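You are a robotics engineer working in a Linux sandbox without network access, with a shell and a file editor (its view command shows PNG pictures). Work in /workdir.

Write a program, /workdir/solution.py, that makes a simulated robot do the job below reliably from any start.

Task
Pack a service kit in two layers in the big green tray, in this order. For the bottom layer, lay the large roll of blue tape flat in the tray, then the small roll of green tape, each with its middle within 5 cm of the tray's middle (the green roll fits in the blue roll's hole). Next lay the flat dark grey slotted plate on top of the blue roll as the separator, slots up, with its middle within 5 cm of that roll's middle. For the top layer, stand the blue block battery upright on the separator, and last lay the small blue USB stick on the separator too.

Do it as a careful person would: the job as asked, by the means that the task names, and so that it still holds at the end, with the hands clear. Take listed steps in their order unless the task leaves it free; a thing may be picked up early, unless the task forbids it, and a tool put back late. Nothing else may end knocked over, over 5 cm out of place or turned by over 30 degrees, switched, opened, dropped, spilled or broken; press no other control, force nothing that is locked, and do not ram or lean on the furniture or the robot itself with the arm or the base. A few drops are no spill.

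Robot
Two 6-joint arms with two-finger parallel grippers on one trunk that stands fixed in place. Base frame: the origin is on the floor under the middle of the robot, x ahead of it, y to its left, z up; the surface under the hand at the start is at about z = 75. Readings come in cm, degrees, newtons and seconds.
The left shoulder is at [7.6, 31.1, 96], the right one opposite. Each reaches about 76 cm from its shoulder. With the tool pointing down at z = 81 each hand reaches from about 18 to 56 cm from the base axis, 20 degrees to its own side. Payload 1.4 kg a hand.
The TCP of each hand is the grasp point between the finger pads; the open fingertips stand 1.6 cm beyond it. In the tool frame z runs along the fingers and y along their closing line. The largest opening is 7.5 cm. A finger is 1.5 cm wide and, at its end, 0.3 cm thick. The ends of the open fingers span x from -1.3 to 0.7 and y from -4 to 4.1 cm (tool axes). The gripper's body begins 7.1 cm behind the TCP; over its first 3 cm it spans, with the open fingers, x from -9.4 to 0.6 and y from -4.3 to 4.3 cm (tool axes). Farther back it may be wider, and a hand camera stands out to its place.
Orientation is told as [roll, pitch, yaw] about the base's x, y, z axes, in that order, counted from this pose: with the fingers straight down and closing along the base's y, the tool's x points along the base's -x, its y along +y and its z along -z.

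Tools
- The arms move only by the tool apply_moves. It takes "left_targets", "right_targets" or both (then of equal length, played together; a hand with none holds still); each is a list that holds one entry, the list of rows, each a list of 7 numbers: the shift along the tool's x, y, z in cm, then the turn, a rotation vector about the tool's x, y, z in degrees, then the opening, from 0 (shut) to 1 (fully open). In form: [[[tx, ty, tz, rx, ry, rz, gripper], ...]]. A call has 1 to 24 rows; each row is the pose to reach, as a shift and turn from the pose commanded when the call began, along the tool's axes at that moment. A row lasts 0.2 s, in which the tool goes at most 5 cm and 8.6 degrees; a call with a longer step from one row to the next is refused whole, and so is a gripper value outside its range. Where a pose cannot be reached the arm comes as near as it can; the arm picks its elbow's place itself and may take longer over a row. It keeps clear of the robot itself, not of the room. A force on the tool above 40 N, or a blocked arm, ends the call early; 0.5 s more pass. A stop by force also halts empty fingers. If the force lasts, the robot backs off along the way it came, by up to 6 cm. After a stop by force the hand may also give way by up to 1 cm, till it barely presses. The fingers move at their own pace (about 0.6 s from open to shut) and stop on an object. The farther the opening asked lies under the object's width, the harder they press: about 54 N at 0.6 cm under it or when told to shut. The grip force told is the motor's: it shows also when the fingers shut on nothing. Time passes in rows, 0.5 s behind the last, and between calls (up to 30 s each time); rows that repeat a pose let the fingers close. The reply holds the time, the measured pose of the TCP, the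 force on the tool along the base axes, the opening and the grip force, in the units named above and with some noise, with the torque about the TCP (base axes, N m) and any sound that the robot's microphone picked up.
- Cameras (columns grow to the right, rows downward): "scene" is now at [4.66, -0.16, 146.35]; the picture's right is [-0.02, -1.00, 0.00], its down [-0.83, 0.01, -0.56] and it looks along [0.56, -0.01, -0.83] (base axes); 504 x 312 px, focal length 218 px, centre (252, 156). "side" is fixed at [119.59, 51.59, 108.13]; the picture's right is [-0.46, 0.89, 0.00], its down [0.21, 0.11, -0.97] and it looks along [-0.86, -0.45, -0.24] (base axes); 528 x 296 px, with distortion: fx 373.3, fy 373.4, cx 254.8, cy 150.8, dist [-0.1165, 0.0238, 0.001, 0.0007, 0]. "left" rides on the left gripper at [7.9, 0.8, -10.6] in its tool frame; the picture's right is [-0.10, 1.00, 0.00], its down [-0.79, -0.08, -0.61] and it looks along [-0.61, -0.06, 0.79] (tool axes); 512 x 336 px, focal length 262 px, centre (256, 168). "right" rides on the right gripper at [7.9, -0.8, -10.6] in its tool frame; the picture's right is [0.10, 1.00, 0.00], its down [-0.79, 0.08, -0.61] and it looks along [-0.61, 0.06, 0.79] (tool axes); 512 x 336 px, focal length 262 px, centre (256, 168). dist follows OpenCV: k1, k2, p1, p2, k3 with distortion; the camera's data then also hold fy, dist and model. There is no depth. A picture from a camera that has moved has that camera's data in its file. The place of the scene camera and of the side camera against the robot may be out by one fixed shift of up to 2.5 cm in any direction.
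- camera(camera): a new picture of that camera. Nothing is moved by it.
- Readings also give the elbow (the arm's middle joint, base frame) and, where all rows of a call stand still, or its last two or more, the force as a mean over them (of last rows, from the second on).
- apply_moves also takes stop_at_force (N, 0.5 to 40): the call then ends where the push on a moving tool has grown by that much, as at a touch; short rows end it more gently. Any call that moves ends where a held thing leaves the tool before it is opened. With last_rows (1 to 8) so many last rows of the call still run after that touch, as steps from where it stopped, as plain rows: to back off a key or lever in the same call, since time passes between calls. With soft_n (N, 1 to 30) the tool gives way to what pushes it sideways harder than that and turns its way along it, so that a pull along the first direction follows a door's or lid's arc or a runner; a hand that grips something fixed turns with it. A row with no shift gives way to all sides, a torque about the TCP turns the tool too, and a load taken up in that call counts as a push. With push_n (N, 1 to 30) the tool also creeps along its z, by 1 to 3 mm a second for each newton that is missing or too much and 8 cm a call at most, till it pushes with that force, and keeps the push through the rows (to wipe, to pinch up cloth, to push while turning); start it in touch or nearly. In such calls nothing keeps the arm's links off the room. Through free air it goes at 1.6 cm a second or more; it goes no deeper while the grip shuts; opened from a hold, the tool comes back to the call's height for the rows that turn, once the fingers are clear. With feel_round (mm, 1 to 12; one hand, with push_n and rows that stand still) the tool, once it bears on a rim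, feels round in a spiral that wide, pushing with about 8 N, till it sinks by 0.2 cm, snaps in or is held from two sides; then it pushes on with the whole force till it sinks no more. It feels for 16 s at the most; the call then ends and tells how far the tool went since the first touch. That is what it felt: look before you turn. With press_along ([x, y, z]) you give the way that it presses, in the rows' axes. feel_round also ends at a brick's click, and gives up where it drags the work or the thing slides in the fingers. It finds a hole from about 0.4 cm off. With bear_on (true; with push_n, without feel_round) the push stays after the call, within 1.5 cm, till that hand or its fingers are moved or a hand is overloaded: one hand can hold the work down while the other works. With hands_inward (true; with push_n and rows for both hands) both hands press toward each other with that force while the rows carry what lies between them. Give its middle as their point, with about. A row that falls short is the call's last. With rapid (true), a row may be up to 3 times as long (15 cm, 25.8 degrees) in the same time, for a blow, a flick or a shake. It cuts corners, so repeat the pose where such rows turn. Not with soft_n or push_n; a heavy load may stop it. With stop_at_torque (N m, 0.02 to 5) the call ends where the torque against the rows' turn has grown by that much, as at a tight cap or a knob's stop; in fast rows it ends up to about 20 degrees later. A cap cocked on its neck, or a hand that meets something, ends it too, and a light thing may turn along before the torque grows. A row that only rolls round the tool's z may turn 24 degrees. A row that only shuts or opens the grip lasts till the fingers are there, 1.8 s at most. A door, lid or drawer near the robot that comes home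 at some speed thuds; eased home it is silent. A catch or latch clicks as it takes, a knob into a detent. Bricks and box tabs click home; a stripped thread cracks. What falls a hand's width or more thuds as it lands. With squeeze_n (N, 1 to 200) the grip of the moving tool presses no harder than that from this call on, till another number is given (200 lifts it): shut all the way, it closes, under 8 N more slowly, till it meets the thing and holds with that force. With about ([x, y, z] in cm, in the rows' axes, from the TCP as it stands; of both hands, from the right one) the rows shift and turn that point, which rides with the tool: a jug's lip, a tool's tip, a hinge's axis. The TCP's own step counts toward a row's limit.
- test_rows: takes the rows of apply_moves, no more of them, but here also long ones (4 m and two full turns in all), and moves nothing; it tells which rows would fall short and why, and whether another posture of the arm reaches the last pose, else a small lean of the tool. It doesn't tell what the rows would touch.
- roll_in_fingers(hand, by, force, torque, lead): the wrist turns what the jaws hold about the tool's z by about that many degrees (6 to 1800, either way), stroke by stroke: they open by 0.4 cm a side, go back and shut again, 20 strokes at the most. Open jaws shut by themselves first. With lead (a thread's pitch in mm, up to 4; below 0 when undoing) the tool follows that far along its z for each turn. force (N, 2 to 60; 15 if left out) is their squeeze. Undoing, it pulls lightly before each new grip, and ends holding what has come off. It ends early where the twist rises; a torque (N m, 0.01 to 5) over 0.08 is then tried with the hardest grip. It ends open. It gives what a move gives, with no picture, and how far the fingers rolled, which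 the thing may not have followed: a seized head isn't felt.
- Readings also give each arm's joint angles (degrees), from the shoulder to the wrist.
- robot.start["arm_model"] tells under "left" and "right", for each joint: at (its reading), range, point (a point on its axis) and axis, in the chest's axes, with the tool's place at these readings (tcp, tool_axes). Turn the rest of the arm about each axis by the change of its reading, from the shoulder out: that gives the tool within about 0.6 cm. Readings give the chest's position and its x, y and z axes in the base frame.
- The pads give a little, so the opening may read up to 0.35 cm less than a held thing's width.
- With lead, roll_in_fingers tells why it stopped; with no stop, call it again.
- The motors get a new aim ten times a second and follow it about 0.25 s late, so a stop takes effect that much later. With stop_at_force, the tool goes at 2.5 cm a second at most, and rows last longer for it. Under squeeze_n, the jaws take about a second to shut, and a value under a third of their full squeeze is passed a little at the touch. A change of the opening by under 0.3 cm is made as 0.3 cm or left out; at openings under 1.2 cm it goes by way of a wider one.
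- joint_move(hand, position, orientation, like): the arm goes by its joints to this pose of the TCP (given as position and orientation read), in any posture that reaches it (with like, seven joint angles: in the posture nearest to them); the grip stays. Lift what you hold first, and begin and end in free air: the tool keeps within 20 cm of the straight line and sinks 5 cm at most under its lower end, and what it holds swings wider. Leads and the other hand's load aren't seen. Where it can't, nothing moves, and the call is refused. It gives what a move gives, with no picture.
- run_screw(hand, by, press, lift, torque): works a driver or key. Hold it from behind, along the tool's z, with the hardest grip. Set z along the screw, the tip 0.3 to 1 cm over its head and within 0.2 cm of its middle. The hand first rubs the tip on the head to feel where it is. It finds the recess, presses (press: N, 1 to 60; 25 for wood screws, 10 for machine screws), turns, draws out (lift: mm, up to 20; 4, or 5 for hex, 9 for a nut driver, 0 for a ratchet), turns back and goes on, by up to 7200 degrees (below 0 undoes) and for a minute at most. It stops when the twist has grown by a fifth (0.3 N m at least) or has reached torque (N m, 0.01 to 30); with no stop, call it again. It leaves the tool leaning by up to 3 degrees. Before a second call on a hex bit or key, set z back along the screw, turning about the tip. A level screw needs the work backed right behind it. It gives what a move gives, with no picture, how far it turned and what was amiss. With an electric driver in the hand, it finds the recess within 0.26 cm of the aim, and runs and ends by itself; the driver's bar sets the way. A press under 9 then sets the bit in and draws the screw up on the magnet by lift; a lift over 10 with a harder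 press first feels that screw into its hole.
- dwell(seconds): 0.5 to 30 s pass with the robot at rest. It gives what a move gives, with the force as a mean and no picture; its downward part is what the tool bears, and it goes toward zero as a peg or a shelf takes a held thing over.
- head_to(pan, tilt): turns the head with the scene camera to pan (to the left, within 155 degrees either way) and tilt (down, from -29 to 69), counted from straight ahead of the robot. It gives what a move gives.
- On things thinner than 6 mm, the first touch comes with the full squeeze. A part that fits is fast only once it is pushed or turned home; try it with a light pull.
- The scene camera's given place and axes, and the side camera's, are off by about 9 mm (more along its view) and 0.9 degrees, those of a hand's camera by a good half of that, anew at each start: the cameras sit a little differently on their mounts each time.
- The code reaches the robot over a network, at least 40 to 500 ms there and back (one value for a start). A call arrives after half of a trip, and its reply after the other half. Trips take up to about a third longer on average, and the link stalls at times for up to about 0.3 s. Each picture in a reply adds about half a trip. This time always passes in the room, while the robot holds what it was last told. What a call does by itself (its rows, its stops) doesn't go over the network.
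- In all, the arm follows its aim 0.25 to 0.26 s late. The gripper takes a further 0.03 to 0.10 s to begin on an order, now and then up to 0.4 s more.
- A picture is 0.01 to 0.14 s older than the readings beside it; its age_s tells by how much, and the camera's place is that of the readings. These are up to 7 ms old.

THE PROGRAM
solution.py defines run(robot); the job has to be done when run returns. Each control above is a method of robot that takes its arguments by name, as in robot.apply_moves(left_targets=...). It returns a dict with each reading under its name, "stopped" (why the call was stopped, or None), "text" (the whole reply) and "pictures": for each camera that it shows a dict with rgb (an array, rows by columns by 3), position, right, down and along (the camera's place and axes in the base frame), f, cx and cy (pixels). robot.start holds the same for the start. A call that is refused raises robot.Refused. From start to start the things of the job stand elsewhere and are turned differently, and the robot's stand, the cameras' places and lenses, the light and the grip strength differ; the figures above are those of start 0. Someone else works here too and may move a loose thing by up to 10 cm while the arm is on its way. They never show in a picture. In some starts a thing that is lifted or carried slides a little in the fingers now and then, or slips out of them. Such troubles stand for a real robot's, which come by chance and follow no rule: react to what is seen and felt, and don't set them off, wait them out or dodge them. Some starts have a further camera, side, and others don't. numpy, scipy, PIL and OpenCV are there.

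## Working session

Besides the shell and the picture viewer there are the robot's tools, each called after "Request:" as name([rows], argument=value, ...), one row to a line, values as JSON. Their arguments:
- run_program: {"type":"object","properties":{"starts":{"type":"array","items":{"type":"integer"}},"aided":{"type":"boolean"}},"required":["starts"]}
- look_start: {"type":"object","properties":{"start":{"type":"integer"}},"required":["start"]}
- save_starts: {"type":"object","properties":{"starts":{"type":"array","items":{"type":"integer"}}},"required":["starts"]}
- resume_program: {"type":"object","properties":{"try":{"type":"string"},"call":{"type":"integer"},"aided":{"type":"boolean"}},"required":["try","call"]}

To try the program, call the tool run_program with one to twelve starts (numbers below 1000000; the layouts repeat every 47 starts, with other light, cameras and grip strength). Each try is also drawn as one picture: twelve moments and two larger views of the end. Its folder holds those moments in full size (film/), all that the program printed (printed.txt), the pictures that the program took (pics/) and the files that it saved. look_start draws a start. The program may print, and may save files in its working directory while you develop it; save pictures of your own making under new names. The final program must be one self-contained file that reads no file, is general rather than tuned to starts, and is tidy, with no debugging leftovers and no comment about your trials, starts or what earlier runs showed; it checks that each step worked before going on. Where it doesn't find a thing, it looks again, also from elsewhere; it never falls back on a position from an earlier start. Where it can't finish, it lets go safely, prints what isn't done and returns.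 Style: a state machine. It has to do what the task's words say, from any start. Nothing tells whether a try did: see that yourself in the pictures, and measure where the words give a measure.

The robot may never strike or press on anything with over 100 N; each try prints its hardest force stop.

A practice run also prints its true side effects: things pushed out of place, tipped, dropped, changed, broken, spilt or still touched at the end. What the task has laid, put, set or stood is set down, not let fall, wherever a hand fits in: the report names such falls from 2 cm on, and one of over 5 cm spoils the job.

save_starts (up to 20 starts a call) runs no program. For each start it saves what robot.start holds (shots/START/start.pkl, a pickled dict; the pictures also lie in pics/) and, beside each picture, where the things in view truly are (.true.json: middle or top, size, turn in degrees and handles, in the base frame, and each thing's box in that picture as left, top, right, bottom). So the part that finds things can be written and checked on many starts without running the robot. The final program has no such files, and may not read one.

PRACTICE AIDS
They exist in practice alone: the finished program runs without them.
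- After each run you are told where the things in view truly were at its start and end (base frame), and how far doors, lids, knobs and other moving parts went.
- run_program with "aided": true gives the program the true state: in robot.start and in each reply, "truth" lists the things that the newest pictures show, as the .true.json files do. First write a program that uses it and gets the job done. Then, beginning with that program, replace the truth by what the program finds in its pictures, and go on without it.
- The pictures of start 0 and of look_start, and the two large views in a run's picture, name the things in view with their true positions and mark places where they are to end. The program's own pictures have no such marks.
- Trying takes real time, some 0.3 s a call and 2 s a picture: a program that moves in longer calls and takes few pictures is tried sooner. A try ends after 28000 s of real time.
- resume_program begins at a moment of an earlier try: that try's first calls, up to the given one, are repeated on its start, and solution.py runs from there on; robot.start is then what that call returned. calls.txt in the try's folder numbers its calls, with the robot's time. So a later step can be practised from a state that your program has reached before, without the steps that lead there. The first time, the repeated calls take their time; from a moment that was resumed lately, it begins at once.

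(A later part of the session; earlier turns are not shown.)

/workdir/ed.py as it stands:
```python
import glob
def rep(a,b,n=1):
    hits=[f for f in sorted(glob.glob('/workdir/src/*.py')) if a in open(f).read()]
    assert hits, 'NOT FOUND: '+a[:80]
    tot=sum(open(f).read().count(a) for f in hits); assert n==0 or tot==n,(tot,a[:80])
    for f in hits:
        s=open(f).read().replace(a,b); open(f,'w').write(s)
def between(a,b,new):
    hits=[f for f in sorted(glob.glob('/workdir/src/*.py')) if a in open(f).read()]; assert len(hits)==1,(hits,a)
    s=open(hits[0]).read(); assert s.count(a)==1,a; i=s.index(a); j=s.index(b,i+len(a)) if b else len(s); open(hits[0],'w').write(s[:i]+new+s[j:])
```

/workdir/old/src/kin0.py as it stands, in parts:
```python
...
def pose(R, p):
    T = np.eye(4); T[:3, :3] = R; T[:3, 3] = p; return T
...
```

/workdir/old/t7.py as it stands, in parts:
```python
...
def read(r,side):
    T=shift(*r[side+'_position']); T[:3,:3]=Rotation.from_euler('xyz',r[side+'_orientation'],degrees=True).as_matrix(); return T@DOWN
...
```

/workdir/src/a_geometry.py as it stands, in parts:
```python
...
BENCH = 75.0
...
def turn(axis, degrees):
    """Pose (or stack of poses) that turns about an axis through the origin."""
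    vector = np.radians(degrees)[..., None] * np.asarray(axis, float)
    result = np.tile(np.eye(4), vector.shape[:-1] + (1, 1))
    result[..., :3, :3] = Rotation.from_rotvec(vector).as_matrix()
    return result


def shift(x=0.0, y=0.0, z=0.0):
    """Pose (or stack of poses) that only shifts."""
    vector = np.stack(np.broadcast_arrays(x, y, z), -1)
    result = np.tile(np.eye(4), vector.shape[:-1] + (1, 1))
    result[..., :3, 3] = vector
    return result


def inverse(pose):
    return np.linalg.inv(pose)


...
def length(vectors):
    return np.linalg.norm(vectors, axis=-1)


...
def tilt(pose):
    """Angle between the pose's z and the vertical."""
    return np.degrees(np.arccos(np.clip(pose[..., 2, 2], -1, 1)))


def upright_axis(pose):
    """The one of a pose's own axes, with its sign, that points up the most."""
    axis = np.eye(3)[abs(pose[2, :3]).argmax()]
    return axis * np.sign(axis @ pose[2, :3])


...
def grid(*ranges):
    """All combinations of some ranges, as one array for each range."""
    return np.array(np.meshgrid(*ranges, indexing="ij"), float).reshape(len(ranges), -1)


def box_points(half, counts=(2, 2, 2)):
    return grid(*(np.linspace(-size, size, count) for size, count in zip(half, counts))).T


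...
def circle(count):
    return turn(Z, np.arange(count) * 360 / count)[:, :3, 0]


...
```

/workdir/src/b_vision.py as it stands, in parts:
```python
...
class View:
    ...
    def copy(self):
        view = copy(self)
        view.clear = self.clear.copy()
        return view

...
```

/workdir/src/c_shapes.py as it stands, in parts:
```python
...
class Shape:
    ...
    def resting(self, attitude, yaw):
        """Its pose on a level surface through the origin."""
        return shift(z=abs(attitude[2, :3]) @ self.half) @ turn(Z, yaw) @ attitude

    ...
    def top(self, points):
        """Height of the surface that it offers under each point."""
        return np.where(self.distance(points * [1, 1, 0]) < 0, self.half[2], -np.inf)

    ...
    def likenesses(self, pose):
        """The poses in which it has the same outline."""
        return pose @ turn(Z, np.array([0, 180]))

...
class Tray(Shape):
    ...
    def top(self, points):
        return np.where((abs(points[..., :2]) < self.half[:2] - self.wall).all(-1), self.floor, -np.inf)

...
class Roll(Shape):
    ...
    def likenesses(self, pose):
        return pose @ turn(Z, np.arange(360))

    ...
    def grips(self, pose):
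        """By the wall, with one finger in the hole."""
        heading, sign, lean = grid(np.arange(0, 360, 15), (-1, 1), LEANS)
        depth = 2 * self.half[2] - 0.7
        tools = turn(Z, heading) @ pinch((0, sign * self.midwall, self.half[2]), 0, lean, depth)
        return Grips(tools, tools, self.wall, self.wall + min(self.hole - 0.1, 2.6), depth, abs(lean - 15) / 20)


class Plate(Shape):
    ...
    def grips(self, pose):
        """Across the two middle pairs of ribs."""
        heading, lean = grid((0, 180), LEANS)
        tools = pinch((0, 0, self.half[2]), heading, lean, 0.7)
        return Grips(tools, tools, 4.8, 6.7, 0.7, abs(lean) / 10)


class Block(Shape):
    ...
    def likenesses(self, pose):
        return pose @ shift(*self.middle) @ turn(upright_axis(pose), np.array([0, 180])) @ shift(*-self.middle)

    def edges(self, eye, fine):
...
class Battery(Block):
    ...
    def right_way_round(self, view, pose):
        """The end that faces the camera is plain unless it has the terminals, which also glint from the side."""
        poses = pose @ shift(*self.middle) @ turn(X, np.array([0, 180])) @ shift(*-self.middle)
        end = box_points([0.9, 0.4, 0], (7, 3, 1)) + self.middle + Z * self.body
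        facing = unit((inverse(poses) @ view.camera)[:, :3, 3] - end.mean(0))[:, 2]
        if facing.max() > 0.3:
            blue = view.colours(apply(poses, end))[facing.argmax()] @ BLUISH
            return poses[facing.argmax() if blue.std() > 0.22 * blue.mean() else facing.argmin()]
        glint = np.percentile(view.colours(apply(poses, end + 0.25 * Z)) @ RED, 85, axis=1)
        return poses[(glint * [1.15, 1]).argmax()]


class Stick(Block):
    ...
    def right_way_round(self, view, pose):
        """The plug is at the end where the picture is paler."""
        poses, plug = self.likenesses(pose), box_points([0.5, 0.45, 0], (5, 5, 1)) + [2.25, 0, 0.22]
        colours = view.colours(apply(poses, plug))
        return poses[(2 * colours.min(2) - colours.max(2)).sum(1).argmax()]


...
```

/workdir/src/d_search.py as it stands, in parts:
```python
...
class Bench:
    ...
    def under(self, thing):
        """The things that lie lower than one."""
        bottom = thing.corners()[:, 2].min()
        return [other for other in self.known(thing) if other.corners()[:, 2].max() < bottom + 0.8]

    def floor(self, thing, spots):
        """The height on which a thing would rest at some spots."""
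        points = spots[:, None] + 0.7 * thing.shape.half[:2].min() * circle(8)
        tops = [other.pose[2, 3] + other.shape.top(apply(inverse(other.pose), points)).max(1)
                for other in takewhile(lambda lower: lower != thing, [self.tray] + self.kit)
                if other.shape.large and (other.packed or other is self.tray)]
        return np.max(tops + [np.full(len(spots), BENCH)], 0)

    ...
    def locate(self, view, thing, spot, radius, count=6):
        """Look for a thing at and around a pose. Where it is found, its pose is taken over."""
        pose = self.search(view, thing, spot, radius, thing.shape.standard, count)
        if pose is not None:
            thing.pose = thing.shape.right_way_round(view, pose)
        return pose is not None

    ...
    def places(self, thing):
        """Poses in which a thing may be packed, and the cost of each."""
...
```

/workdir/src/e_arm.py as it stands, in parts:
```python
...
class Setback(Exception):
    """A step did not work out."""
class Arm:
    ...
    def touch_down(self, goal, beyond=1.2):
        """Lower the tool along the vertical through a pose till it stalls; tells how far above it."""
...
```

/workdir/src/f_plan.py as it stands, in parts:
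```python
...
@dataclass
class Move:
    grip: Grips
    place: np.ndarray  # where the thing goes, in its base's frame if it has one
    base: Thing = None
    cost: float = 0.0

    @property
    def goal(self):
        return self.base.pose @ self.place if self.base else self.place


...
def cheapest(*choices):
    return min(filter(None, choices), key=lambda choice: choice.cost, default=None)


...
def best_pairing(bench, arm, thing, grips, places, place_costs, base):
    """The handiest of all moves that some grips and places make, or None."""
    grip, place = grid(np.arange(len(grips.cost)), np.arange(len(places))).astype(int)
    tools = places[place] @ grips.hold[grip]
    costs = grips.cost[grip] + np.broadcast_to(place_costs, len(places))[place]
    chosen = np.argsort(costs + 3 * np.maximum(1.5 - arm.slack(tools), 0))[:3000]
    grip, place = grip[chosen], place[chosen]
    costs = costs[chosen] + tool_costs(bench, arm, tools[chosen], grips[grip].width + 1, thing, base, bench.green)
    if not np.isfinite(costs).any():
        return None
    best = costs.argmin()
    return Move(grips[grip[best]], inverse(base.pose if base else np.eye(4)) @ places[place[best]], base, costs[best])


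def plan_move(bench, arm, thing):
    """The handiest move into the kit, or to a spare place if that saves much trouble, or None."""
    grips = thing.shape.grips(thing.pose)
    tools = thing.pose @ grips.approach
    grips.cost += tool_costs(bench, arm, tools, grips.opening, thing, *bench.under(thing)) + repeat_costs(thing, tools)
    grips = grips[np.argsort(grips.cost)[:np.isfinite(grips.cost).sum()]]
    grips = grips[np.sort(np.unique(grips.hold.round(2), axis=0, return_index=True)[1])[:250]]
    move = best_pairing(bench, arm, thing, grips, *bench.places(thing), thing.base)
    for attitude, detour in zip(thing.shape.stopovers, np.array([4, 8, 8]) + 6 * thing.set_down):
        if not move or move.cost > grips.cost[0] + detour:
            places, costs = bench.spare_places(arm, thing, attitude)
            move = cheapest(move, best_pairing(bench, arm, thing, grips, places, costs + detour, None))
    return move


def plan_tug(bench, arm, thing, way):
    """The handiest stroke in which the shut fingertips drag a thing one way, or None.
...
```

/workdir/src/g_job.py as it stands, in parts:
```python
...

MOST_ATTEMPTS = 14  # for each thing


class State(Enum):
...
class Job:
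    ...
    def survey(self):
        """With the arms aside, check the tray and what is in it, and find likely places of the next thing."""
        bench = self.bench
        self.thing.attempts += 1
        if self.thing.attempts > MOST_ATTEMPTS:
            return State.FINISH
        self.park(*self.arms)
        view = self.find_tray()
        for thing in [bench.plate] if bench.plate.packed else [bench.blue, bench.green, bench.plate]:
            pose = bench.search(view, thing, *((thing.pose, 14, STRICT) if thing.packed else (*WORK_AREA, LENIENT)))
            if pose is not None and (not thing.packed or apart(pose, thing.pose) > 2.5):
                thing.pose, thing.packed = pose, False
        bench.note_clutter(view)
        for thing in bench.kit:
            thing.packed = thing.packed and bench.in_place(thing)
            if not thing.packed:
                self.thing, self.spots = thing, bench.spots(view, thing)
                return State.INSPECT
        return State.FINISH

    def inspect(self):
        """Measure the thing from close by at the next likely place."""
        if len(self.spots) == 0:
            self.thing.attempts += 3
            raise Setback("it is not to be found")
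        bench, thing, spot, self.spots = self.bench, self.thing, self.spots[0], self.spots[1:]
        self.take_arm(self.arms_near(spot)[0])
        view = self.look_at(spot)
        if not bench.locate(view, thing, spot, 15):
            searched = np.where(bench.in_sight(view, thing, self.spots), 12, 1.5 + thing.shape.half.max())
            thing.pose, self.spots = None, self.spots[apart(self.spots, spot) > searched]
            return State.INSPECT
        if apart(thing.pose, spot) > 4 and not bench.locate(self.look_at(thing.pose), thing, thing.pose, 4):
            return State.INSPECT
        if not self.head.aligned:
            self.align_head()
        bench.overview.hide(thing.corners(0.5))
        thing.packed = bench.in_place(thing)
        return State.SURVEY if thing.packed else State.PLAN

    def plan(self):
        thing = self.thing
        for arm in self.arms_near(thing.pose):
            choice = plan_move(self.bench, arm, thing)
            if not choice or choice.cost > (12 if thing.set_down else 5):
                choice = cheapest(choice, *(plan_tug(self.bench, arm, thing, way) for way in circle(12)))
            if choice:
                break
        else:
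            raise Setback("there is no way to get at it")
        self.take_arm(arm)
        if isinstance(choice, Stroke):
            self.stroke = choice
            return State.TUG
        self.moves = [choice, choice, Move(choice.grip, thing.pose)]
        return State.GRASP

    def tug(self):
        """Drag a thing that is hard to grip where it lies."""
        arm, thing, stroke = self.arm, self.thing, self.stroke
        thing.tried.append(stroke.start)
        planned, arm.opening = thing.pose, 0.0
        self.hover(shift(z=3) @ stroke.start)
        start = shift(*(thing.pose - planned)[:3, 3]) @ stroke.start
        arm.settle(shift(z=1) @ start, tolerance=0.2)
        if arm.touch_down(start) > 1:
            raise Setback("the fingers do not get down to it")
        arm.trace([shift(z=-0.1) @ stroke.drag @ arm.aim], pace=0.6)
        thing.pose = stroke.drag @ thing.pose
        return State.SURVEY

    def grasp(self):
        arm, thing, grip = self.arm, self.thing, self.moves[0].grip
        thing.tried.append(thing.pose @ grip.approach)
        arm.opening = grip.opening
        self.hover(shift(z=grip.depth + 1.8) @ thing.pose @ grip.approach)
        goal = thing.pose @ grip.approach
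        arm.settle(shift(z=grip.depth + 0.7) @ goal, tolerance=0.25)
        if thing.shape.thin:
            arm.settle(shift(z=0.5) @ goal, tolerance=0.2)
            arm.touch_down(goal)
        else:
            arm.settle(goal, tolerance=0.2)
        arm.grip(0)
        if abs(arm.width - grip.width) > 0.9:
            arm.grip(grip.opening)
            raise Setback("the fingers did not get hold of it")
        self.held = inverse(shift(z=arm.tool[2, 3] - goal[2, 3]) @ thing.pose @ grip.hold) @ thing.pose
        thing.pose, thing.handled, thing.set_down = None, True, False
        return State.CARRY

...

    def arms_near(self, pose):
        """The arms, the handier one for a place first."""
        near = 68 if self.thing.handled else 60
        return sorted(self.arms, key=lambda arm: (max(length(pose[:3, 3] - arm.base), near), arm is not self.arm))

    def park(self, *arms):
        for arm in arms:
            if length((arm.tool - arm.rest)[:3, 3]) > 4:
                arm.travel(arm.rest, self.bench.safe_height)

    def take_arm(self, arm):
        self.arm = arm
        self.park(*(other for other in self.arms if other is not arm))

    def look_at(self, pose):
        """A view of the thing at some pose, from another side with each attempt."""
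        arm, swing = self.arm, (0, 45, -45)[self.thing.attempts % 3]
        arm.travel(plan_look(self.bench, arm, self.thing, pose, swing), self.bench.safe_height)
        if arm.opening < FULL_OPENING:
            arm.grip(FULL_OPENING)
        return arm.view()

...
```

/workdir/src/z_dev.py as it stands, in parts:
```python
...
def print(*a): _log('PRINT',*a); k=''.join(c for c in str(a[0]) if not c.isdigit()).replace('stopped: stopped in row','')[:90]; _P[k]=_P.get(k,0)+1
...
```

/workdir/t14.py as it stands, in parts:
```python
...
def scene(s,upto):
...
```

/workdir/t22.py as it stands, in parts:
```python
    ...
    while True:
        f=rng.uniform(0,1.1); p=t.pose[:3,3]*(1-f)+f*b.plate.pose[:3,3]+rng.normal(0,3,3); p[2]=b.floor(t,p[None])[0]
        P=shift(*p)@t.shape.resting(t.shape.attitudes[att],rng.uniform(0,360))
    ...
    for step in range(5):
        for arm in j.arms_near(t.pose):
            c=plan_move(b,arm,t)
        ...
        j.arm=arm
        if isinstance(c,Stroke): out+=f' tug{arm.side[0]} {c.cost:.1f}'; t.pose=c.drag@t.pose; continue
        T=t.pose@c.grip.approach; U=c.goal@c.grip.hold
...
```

View /workdir/v/a.png

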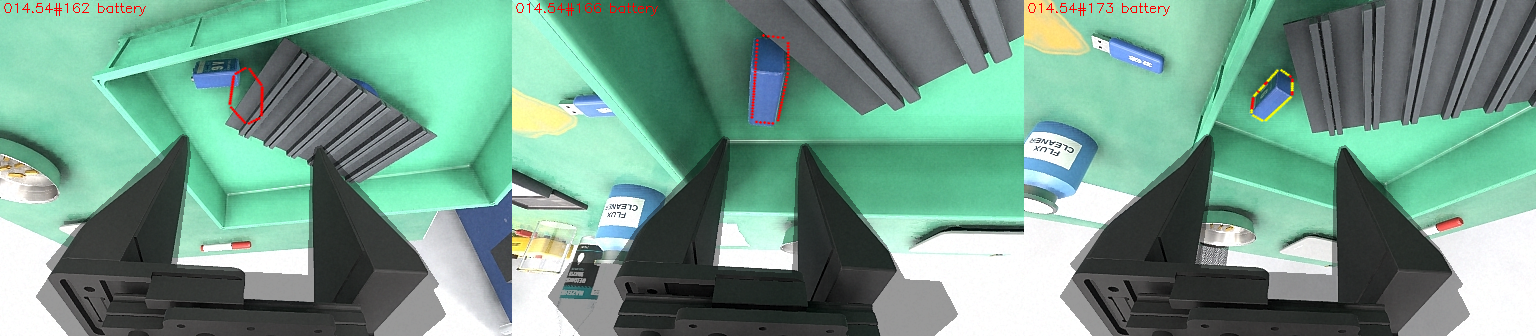

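```bash
cd /workdir && python3 - <<'EOF'
from ed import *
rep('''        return pose @ shift(*self.middle) @ turn(upright_axis(pose), np.array([0, 180])) @ shift(*-self.middle)
''','''        return pose @ shift(*self.middle) @ turn([0 * Z, Z, X, Y], 180) @ shift(*-self.middle)
''')
rep('''        poses = pose @ shift(*self.middle) @ turn(X, np.array([0, 180])) @ shift(*-self.middle)
''','''        poses = self.likenesses(pose)[::2]
''')
rep('''        """The plug is at the end where the picture is paler."""
        poses, plug = self.likenesses(pose), box_points([0.5, 0.45, 0], (5, 5, 1)) + [2.25, 0, 0.22]
''','''        """The plug is at the end where the picture is paler. Either flat side counts as its top."""
        poses = self.likenesses(pose)[2:] if tilt(pose) > 120 else self.likenesses(pose)[:2]
        plug = box_points([0.5, 0.45, 0], (5, 5, 1)) + [2.25, 0, 0.22]
''')
rep('''    grip, place = grid(np.arange(len(grips.cost))''','''    grips = grips[(tilt(places[:1, None] @ grips.hold) > 112).any(0)][:250]
    grip, place = grid(np.arange(len(grips.cost))''')
rep('return_index=True)[1])[:250]]','return_index=True)[1])]')
between('''    def plan(self):''','''    def tug(self):''','''    def plan(self):
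        """Choose the arm and its move; a thing that is awkward to grip on the bench is tugged first."""
        bench, thing = self.bench, self.thing
        choice = plan_move(bench, self.arm, thing)
        if not choice or choice.cost > AWKWARD:
            choice = cheapest(*(plan_move(bench, arm, thing) for arm in self.arms))
        on_bench = bench.floor(thing, thing.pose[None, :3, 3])[0] == BENCH
        if not choice or choice.cost > AWKWARD and on_bench and not thing.set_down:
            choice = cheapest(choice, *(plan_tug(bench, self.arm, thing, way) for way in circle(12)))
        if not choice:
            raise Setback("there is no way to get at it")
        if isinstance(choice, Stroke):
            self.stroke = choice
            return State.TUG
        self.moves = [choice, choice, replace(choice, place=thing.pose, base=None)]
        if choice.arm is not self.arm:
            self.take_arm(choice.arm)
            bench.locate(self.look_at(thing.pose), copy(thing), thing.pose, 4)
        return State.GRASP

''')
rep('''MOST_ATTEMPTS = 14  # for each thing
''','''MOST_ATTEMPTS = 14  # for each thing
AWKWARD = 5  # the cost of a move from which on other ways are weighed
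''')
rep('''class Move:
    grip: Grips''','''class Move:
    arm: Arm
    grip: Grips''')
rep('''    base: Thing = None
    cost: float = 0.0
''','''    base: Thing
    cost: float
''')
rep('''    return Move(grips[grip[best]], inverse(base.pose if base else np.eye(4)) @ places[place[best]], base, costs[best])
''','''    frame = base.pose if base else np.eye(4)
    return Move(arm, grips[grip[best]], inverse(frame) @ places[place[best]], base, costs[best])
''')
between('''    def arms_near(self, pose):''','''    def park(self''','''    def arm_for(self, pose):
        """The arm at work if a place is in easy reach of it, else the nearer one."""
        return min(self.arms, key=lambda arm: (max(length(pose[:3, 3] - arm.base), 60), arm is not self.arm))

''')
rep('self.arms_near(spot)[0]','self.arm_for(spot)')
rep('''        self.thing.attempts += 1
        if self.thing.attempts > MOST_ATTEMPTS:
''','''        self.thing.attempts += 1
        if self.thing.attempts > MOST_ATTEMPTS + 3 * self.thing.packed:
''')
rep('''            arm.touch_down(goal)
        else:''','''            arm.touch_down(goal, beyond=0.0 if self.bench.plate in self.bench.under(thing) else 1.2)
        else:''')
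EOF
python3 - <<'EOF'
s=open('/workdir/t22.py').read()
a=s.index("        for arm in j.arms_near"); b=s.index("        if isinstance(c,Stroke)")
s=s[:a]+"""        j.arm=j.arm_for(t.pose); j.park=lambda *a:0; j.look_at=lambda p:0; b.locate=lambda *a:0
        try: c=j.stroke if j.plan() is State.TUG else j.moves[0]
        except Setback: out+=' NONE'; break
        arm=j.arm
"""+s[b:]
s=s.replace("f=rng.uniform(0,1.1)","f=rng.uniform(0,float(sys.argv[4]))")
open('/workdir/t22.py','w').write(s)
EOF
(python3 t22.py 3 1 40 .2 > /tmp/a.txt & python3 t22.py 4 2 30 .2 > /tmp/b.txt; wait; cat /tmp/a.txt /tmp/b.txt | grep "relay\|NONE\|tug.*tug\| [1-9][0-9]\.[0-9] (")
```

```text
9 att2 z75.0 wall 4.6 r52: relayr 11.1 (room 1.4)t90 relayr 16.4 (room 6.8)t90 relayr 16.4 (room 6.8)t90 relayr 16.4 (room 6.8)t90 relayr 16.4 (room 6.8)t90
7 att1 z75.0 wall 7.2 r52: relayr 9.8 (room 2.8)t90 MOVEr 5.8 (room 10.1)
1 att2 z75.0 wall 10.5 r61: relayr 11.2 (room 2.9)t90 relayr 16.4 (room 3.5)t90 relayr 16.4 (room 3.5)t90 relayr 16.4 (room 3.5)t90 relayr 16.4 (room 3.5)t90
6 att2 z75.0 wall 4.8 r57: relayr 11.3 (room 1.6)t90 relayr 16.4 (room 10.0)t90 relayr 16.4 (room 10.0)t90 relayr 16.4 (room 10.0)t90 relayr 16.4 (room 10.0)t90
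19 att1 z75.0 wall 7.8 r58: relayr 12.4 (room 1.5)t90 relayr 14.6 (room 20.0)t90 relayr 14.6 (room 20.0)t90 relayr 14.6 (room 20.0)t90 relayr 14.6 (room 20.0)t90
9 att1 z75.0 wall 8.5 r65: tugr 16.2 tugr 14.1 tugr 12.3 tugr 11.2 tugr 10.1
28 att1 z75.0 wall 8.3 r62: tugr 13.4 tugr 12.3 tugr 11.1 tugr 10.0 tugr 9.1
18 att1 z75.0 wall 10.2 r60: tugr 13.0 tugr 11.9 tugr 10.8 tugr 9.9 tugr 9.0
26 att1 z75.0 wall 1.5 r63: tugr 13.9 tugr 12.6 tugr 11.6 tugr 10.4 tugr 9.5
```

```bash
cd /workdir && cat > t23.py <<'EOF'
import sys
src=open('t14.py').read().split("if __name__")[0]; exec(src)
att=int(sys.argv[1]); R=[]
for s in range(0,36,2):
    j,b,t,a=scene(s+att-1,3); t.handled=True; b.spare_places=lambda *a:(np.zeros((0,4,4)),np.zeros(0)); b.stick.pose=None; b.overview.clear[:]=0
    row=[]
    for far in (28,34,40):
        for yaw in (0,90,180,270):
            t.pose=shift(6,-30,75)@turn(Z,-15)@shift(x=far)@t.shape.resting(t.shape.attitudes[att],yaw); m=plan_move(b,a,t); row.append(m.cost if m else 99)
    R.append(row)
R=np.array(R); print(np.percentile(R,[0,50,80,100],axis=0).round(1), R.min(1).round(1))
EOF
(python3 t23.py 1 > /tmp/a.txt & python3 t23.py 2 > /tmp/b.txt; wait; cat /tmp/a.txt /tmp/b.txt)
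```

```text
[[ 8.   3.8  3.2  3.8  4.8  3.8  4.7  3.8  4.8  3.9 99.   3.9]
 [ 9.6  4.1  3.5  4.1  6.1  4.1  5.1  4.1  5.7  4.2 99.   4.2]
 [10.8  4.2  3.6  4.2  7.   4.2  5.2  4.2  7.   4.2 99.   4.2]
 [99.   4.4  4.1  4.4 99.   4.4  6.4  4.4 99.   4.5 99.   4.5]] [3.4 3.6 3.5 3.2 4.1 3.6 3.5 3.2 3.5 3.6 3.5 3.6 3.2 3.3 3.2 3.5 3.6 3.3]
[[ 7.8  4.   3.4  4.   4.9  4.1  4.6  4.1  4.7  4.1 12.3  4.1]
 [ 9.5  4.3  3.7  4.3  6.7  4.3  5.2  4.3  6.6  4.4 99.   4.4]
 [10.   4.4  3.8  4.4  7.8  4.5  5.6  4.5  7.6  4.5 99.   4.5]
 [10.2  4.7  4.1  4.7 12.5  4.8  6.   4.8 99.   4.8 99.   4.8]] [3.4 3.5 3.7 3.7 3.7 3.7 3.7 3.7 3.6 3.6 3.8 4.  4.1 4.  3.6 3.5 3.7 3.9]
```

```bash
cd /workdir && wc -l src/*.py && cat src/f_plan.py
```

```text
  172 src/a_geometry.py
  177 src/b_vision.py
  329 src/c_shapes.py
  283 src/d_search.py
  195 src/e_arm.py
  122 src/f_plan.py
  277 src/g_job.py
   76 src/z_dev.py
 1631 total


# ------------------------------------------------------------------------------------- planning

@dataclass
class Move:
    arm: Arm
    grip: Grips
    place: np.ndarray  # where the thing goes, in its base's frame if it has one
    base: Thing
    cost: float

    @property
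    def goal(self):
        return self.base.pose @ self.place if self.base else self.place


@dataclass
class Stroke:
    start: np.ndarray  # the tool's pose
    drag: np.ndarray  # the shift that it makes from there
    cost: float


def cheapest(*choices):
    return min(filter(None, choices), key=lambda choice: choice.cost, default=None)


def tool_costs(bench, arm, tools, openings, thing, *supports):
    """How awkward each tool pose is; infinite where it's out of reach or the hand would bump.

    The hand may touch the thing, and the fingertips also its supports.
    """
    slack = np.minimum(arm.slack(tools), arm.slack(shift(z=9) @ tools) + 1.2)
    costs, fine = np.full(len(tools), np.inf), slack > 0.5
    tools, outline = tools[fine], arm.outline(np.broadcast_to(openings, fine.shape)[fine])
    points, tips = apply(tools, outline), outline[..., 2] > -3
    room = np.minimum(bench.distance(points, thing), points[..., 2] - BENCH - 0.5)
    room[tips] = bench.distance(points[tips], thing, *supports)
    sure = (room - 0.05 * length(outline)).min(1)
    cramped = np.where(room.min(1) > 0.25, np.maximum(1.7 - sure, 0) ** 2 + 8 * np.maximum(0.4 - sure, 0), np.inf)
    wrist = abs(arm.joints(tools)[0][:, 4:] - [90, 0])
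    strained = np.maximum(1.5 - slack[fine], 0) + (wrist / 150 + np.maximum(wrist - [30, 75], 0) ** 2 / 400).sum(1)
    line_of_sight = apply(tools, np.linspace(arm.mount[:3, 3], FINGERTIP * Z, 14))
    blind = (bench.distance(line_of_sight, thing, *supports) < 0.2).any(1)
    costs[fine] = cramped + strained + 1.5 * blind + np.sqrt(bench.in_clutter(points).sum(1))
    return costs


def repeat_costs(thing, tools):
    """Costs that keep tool poses from being tried on a thing over and over."""
    return sum(1.5 * (abs(tools - tried) < [0.25, 0.25, 0.25, 2.5]).all((1, 2)) for tried in thing.tried)


def best_pairing(bench, arm, thing, grips, places, place_costs, base):
    """The handiest of all moves that some grips and places make, or None."""
    grips = grips[(tilt(places[:1, None] @ grips.hold) > 112).any(0)][:250]
    grip, place = grid(np.arange(len(grips.cost)), np.arange(len(places))).astype(int)
    tools = places[place] @ grips.hold[grip]
    costs = grips.cost[grip] + np.broadcast_to(place_costs, len(places))[place]
    chosen = np.argsort(costs + 3 * np.maximum(1.5 - arm.slack(tools), 0))[:3000]
    grip, place = grip[chosen], place[chosen]
    costs = costs[chosen] + tool_costs(bench, arm, tools[chosen], grips[grip].width + 1, thing, base, bench.green)
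    if not np.isfinite(costs).any():
        return None
    best = costs.argmin()
    frame = base.pose if base else np.eye(4)
    return Move(arm, grips[grip[best]], inverse(frame) @ places[place[best]], base, costs[best])


def plan_move(bench, arm, thing):
    """The handiest move into the kit, or to a spare place if that saves much trouble, or None."""
    grips = thing.shape.grips(thing.pose)
    tools = thing.pose @ grips.approach
    grips.cost += tool_costs(bench, arm, tools, grips.opening, thing, *bench.under(thing)) + repeat_costs(thing, tools)
    grips = grips[np.argsort(grips.cost)[:np.isfinite(grips.cost).sum()]]
    grips = grips[np.sort(np.unique(grips.hold.round(2), axis=0, return_index=True)[1])]
    move = best_pairing(bench, arm, thing, grips, *bench.places(thing), thing.base)
    for attitude, detour in zip(thing.shape.stopovers, np.array([4, 8, 8]) + 6 * thing.set_down):
        if not move or move.cost > grips.cost[0] + detour:
            places, costs = bench.spare_places(arm, thing, attitude)
            move = cheapest(move, best_pairing(bench, arm, thing, grips, places, costs + detour, None))
    return move


def plan_tug(bench, arm, thing, way):
    """The handiest stroke in which the shut fingertips drag a thing one way, or None.

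    Its cost includes that of the move which is possible afterwards.
    """
    aside, lean, roll = grid(np.arange(-45, 46, 15), np.arange(0, 66, 5), np.arange(-90, 91, 30))
    hands = hand_pose(bearing(thing.pose[:3, 3] - arm.base) + aside, lean) @ turn(Z, roll) @ shift(z=-FINGERTIP)
    solid = apply(thing.pose, thing.shape.solid)
    ray = solid[length(solid - arm.base).argmin()] - np.outer(np.arange(0, 25, 0.2), way)
    x, y, _ = ray[(thing.shape.distance(apply(inverse(thing.pose), ray)) > 0.9).argmax()]
    starts = shift(x, y, thing.corners()[:, 2].min() + 0.5) @ hands
    drags = shift(*np.outer(way, np.linspace(0, 5.5, 4)))
    costs = np.max([tool_costs(bench, arm, drag @ starts, 0.0, thing) for drag in drags], 0) / 2
    costs += repeat_costs(thing, starts) + lean / 100
    moved = replace(thing, pose=drags[-1] @ thing.pose)
    outline = apply(moved.pose, thing.shape.hull)
    if not np.isfinite(costs).any() or bench.distance(outline, thing).min() < 0.5:
        return None
    later = plan_move(bench, arm, moved)
    costs += later.cost if later else length(moved.pose[:3, 3] - arm.base) / 5
    costs += np.ptp(outline[:, 2]) + 2 * bench.in_clutter(outline + Z).any()
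    return Stroke(starts[costs.argmin()], drags[-1], costs.min())


def plan_look(bench, arm, thing, pose, swing=0.0):
    """A tool pose from which the hand's camera has a free view of a thing at some pose."""
    target = pose[:3, 3]
    aside, lean, higher = grid(np.arange(-90, 91, 15), np.arange(-10, 46, 5), (0, 3, 6))
    turns = hand_pose(bearing(target - arm.base) + aside, lean)
    rays = turns[:, :3, :3] @ unit(np.array([-0.42, 0, 1]))
    eyes = target + rays / rays[:, 2:] * (17 + 0.9 * thing.shape.half.max() + higher[:, None])
    tools = shift(*(eyes - turns[:, :3, :3] @ arm.mount[:3, 3]).T) @ turns
    points = apply(tools, arm.outline(FULL_OPENING))
    too_low = np.maximum(bench.safe_height + 1.5 - points[..., 2].min(1), 2 - bench.distance(points).min(1))
    costs = (abs(aside - swing) / 45 + abs(lean - 10) / 15 + higher / 4 + 8 * bench.hidden(thing, pose, eyes)
             + 20 * np.maximum(too_low, 0) + 20 * np.maximum(0.8 - arm.slack(tools), 0))
    return arm.raised(tools[costs.argmin()], arm.outline(FULL_OPENING), bench.safe_height)
```

```bash
cd /workdir && cat src/g_job.py
```

```text
# -------------------------------------------------------------------------------- state machine

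MOST_ATTEMPTS = 14  # for each thing
AWKWARD = 5  # the cost of a move from which on other ways are weighed


class State(Enum):
    SURVEY = auto()
    INSPECT = auto()
    PLAN = auto()
    TUG = auto()
    GRASP = auto()
    CARRY = auto()
    SET_DOWN = auto()
    VERIFY = auto()
    RECOVER = auto()
    FINISH = auto()
    DONE = auto()


class Job:
    """Each state is a method of the same name that returns the next state or raises a Setback."""

    def __init__(self, robot):
        self.robot = robot
        self.arms = [Arm(robot, side) for side in MIRROR]
        self.head = Head(robot, self.arms)
        self.bench = Bench()
        self.arm, self.thing = self.arms[0], self.bench.kit[0]
        self.spots = []  # poses at which the thing is still to be looked for
        self.moves = []  # the move under way, and those to fall back on with the thing in hand
        self.stroke = None  # the tug under way
        self.held = None  # the thing's pose in the tool frame while it is gripped

    def run(self):
        state = State.SURVEY
        while state is not State.DONE:
            try:
                state = getattr(self, state.name.lower())()
            except (Setback, self.robot.Refused) as trouble:
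                print(f"{self.thing.name}, {state.name.lower()}: {trouble}")
                state = State.DONE if state is State.FINISH else State.RECOVER
        for thing in self.bench.kit:
            if not thing.packed:
                print(f"Not done: the {thing.name} is not packed.")

    def survey(self):
        """With the arms aside, check the tray and what is in it, and find likely places of the next thing."""
        bench = self.bench
        self.thing.attempts += 1
        if self.thing.attempts > MOST_ATTEMPTS + 3 * self.thing.packed:
            return State.FINISH
        self.park(*self.arms)
        view = self.find_tray()
        for thing in [bench.plate] if bench.plate.packed else [bench.blue, bench.green, bench.plate]:
            pose = bench.search(view, thing, *((thing.pose, 14, STRICT) if thing.packed else (*WORK_AREA, LENIENT)))
            if pose is not None and (not thing.packed or apart(pose, thing.pose) > 2.5):
                thing.pose, thing.packed = pose, False
        bench.note_clutter(view)
        for thing in bench.kit:
            thing.packed = thing.packed and bench.in_place(thing)
            if not thing.packed:
                self.thing, self.spots = thing, bench.spots(view, thing)
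                return State.INSPECT
        return State.FINISH

    def inspect(self):
        """Measure the thing from close by at the next likely place."""
        if len(self.spots) == 0:
            self.thing.attempts += 3
            raise Setback("it is not to be found")
        bench, thing, spot, self.spots = self.bench, self.thing, self.spots[0], self.spots[1:]
        self.take_arm(self.arm_for(spot))
        view = self.look_at(spot)
        if not bench.locate(view, thing, spot, 15):
            searched = np.where(bench.in_sight(view, thing, self.spots), 12, 1.5 + thing.shape.half.max())
            thing.pose, self.spots = None, self.spots[apart(self.spots, spot) > searched]
            return State.INSPECT
        if apart(thing.pose, spot) > 4 and not bench.locate(self.look_at(thing.pose), thing, thing.pose, 4):
            return State.INSPECT
        if not self.head.aligned:
            self.align_head()
        bench.overview.hide(thing.corners(0.5))
        thing.packed = bench.in_place(thing)
        return State.SURVEY if thing.packed else State.PLAN

    def plan(self):
        """Choose the arm and its move; a thing that is awkward to grip on the bench is tugged first."""
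        bench, thing = self.bench, self.thing
        choice = plan_move(bench, self.arm, thing)
        if not choice or choice.cost > AWKWARD:
            choice = cheapest(*(plan_move(bench, arm, thing) for arm in self.arms))
        on_bench = bench.floor(thing, thing.pose[None, :3, 3])[0] == BENCH
        if not choice or choice.cost > AWKWARD and on_bench and not thing.set_down:
            choice = cheapest(choice, *(plan_tug(bench, self.arm, thing, way) for way in circle(12)))
        if not choice:
            raise Setback("there is no way to get at it")
        if isinstance(choice, Stroke):
            self.stroke = choice
            return State.TUG
        self.moves = [choice, choice, replace(choice, place=thing.pose, base=None)]
        if choice.arm is not self.arm:
            self.take_arm(choice.arm)
            bench.locate(self.look_at(thing.pose), copy(thing), thing.pose, 4)
        return State.GRASP

    def tug(self):
        """Drag a thing that is hard to grip where it lies."""
        arm, thing, stroke = self.arm, self.thing, self.stroke
        thing.tried.append(stroke.start)
        planned, arm.opening = thing.pose, 0.0
        self.hover(shift(z=3) @ stroke.start)
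        start = shift(*(thing.pose - planned)[:3, 3]) @ stroke.start
        arm.settle(shift(z=1) @ start, tolerance=0.2)
        if arm.touch_down(start) > 1:
            raise Setback("the fingers do not get down to it")
        arm.trace([shift(z=-0.1) @ stroke.drag @ arm.aim], pace=0.6)
        thing.pose = stroke.drag @ thing.pose
        return State.SURVEY

    def grasp(self):
        arm, thing, grip = self.arm, self.thing, self.moves[0].grip
        thing.tried.append(thing.pose @ grip.approach)
        arm.opening = grip.opening
        self.hover(shift(z=grip.depth + 1.8) @ thing.pose @ grip.approach)
        goal = thing.pose @ grip.approach
        arm.settle(shift(z=grip.depth + 0.7) @ goal, tolerance=0.25)
        if thing.shape.thin:
            arm.settle(shift(z=0.5) @ goal, tolerance=0.2)
            arm.touch_down(goal, beyond=0.0 if self.bench.plate in self.bench.under(thing) else 1.2)
        else:
            arm.settle(goal, tolerance=0.2)
        arm.grip(0)
        if abs(arm.width - grip.width) > 0.9:
            arm.grip(grip.opening)
            raise Setback("the fingers did not get hold of it")
        self.held = inverse(shift(z=arm.tool[2, 3] - goal[2, 3]) @ thing.pose @ grip.hold) @ thing.pose
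        thing.pose, thing.handled, thing.set_down = None, True, False
        return State.CARRY

    def carry(self):
        above = shift(z=self.rim_height() + 2.8) @ self.moves[0].goal @ inverse(self.held)
        self.arm.travel(above, self.bench.safe_height, apply(self.held, self.thing.shape.hull))
        return State.SET_DOWN

    def set_down(self):
        for above, base_in_view in ((1.2, True), (0.6, False)):
            goal = self.sight_place(base_in_view)
            self.arm.settle(shift(z=self.rim_height() + above) @ goal)
        if abs(self.arm.touch_down(goal)) > 1.1:
            raise Setback("it does not come to rest at the height of its place")
        self.let_go()
        return State.VERIFY

    def verify(self):
        """Look whether the thing lies as it should, and whether the others of its layer still do."""
        bench, thing = self.bench, self.thing
        view = self.look_at(thing.pose)
        layer = bench.kit[:2] if thing in bench.kit[:2] else bench.kit[2:]
        for other in layer:
            if other is thing or other.packed and self.moves[0].base:
                before = other.pose
                found = bench.locate(view, other, before, 8)
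                other.packed = found and apart(other.pose, before) < 1.2 and bench.in_place(other)
        if self.moves[0].base and not thing.packed:
            raise Setback("it is not seen to lie as it should")
        return State.SURVEY

    def recover(self):
        """Go on with a thing that is still in hand; else note where it fell and begin anew."""
        if self.held is None:
            return State.SURVEY
        self.arm.pause()
        if self.arm.width < 0.6:
            self.thing.pose, self.held = self.bench.below(self.thing, self.arm.tool @ self.held), None
            return State.SURVEY
        self.moves = self.moves[1:]
        if self.moves:
            return State.CARRY
        try:
            self.arm.touch_down(self.bench.below(self.thing, self.arm.tool @ self.held) @ inverse(self.held))
        finally:
            self.let_go()
        return State.SURVEY

    def finish(self):
        self.park(*self.arms)
        return State.DONE

    def arm_for(self, pose):
        """The arm at work if a place is in easy reach of it, else the nearer one."""
        return min(self.arms, key=lambda arm: (max(length(pose[:3, 3] - arm.base), 60), arm is not self.arm))

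    def park(self, *arms):
        for arm in arms:
            if length((arm.tool - arm.rest)[:3, 3]) > 4:
                arm.travel(arm.rest, self.bench.safe_height)

    def take_arm(self, arm):
        self.arm = arm
        self.park(*(other for other in self.arms if other is not arm))

    def look_at(self, pose):
        """A view of the thing at some pose, from another side with each attempt."""
        arm, swing = self.arm, (0, 45, -45)[self.thing.attempts % 3]
        arm.travel(plan_look(self.bench, arm, self.thing, pose, swing), self.bench.safe_height)
        if arm.opening < FULL_OPENING:
            arm.grip(FULL_OPENING)
        return arm.view()

    def hover(self, tool):
        """Go to a pose just over the thing and measure it once more from there."""
        self.arm.travel(tool, self.bench.safe_height)
        if not self.bench.confirm(self.arm.view(), self.thing):
            raise Setback("it is no longer where it was")

    def rim_height(self):
        """How far the held thing has to be let down inside another."""
        return 2 * BLUE_ROLL.half[2] if self.thing is self.bench.green and self.moves[0].base else 0.0

    def sight_place(self, base_in_view):
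        """Measure how the thing sits in the hand and where its base is; gives the tool's goal."""
        bench, arm, shape, move = self.bench, self.arm, self.thing.shape, self.moves[0]
        view = arm.view()
        if arm.width < 0.6:
            raise Setback("it has slipped out")
        expected = arm.tool @ self.held
        trials = [(expected, GRIPPED, 0)] + [(shift(z=-drop) @ expected, SLID, 0.08) for drop in (0, 0.7, 1.4, 2.1)]
        found = best_fit(view, shape, trials, IN_HAND, calibrate=False)
        if found:
            self.held = inverse(arm.tool) @ found.pose
        view.hide(apply(arm.tool @ self.held, shape.hull), 4)
        if move.base and self.thing not in (bench.blue, bench.plate):
            before = move.base.pose
            bench.hide_walls(view, before)
            found = bench.locate(view, move.base, before, 12)
            if base_in_view and not found or apart(move.base.pose, before) > 2.5:
                raise Setback(f"the {move.base.name} is not where it was")
        room_for_finger = 0.42 * np.sign(self.held[1, 3]) * (self.rim_height() > 0)
        return move.goal @ inverse(self.held) @ shift(y=room_for_finger)

    def let_go(self):
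        arm, thing = self.arm, self.thing
        thing.pose, thing.set_down, self.held = arm.tool @ self.held, True, None
        arm.grip(arm.width + (0.7 if thing is self.bench.green else 1.6))
        clear = arm.raised(arm.tool, arm.outline(arm.width), thing.corners()[:, 2].max() + 1.5)
        arm.trace([shift(*(clear - arm.tool)[:3, 3]) @ arm.aim], pace=1.0)

    def find_tray(self):
        """Gives a view from the head with the tray in it. What is packed goes along if it has moved."""
        bench, before = self.bench, self.bench.tray.pose
        for pan in (0, 20, -20):
            view = self.head.view(pan)
            if bench.locate(view, bench.tray, WORK_AREA[0] if before is None else before, 40, count=12):
                break
        else:
            raise Setback("the tray is not to be seen")
        for thing in bench.known():
            if thing.packed and apart(carried := bench.tray.pose @ inverse(before) @ thing.pose, thing.pose) > 1:
                thing.pose = carried
        return view

    def align_head(self):
        """Correct the head camera's place by the thing that a hand's camera has just measured."""
        seen = copy(self.thing)
        if seen.shape.large and self.bench.locate(self.head.view(), seen, seen.pose, 6):
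            error = (self.thing.pose - seen.pose)[:3, 3] * [1, 1, 0]
            self.head.align(error)
            self.bench.overview.camera = shift(*error) @ self.bench.overview.camera
            for thing in self.bench.known(self.thing):
                thing.pose = thing.pose if thing.packed else shift(*error) @ thing.pose


def run(robot):
    Job(robot).run()
```

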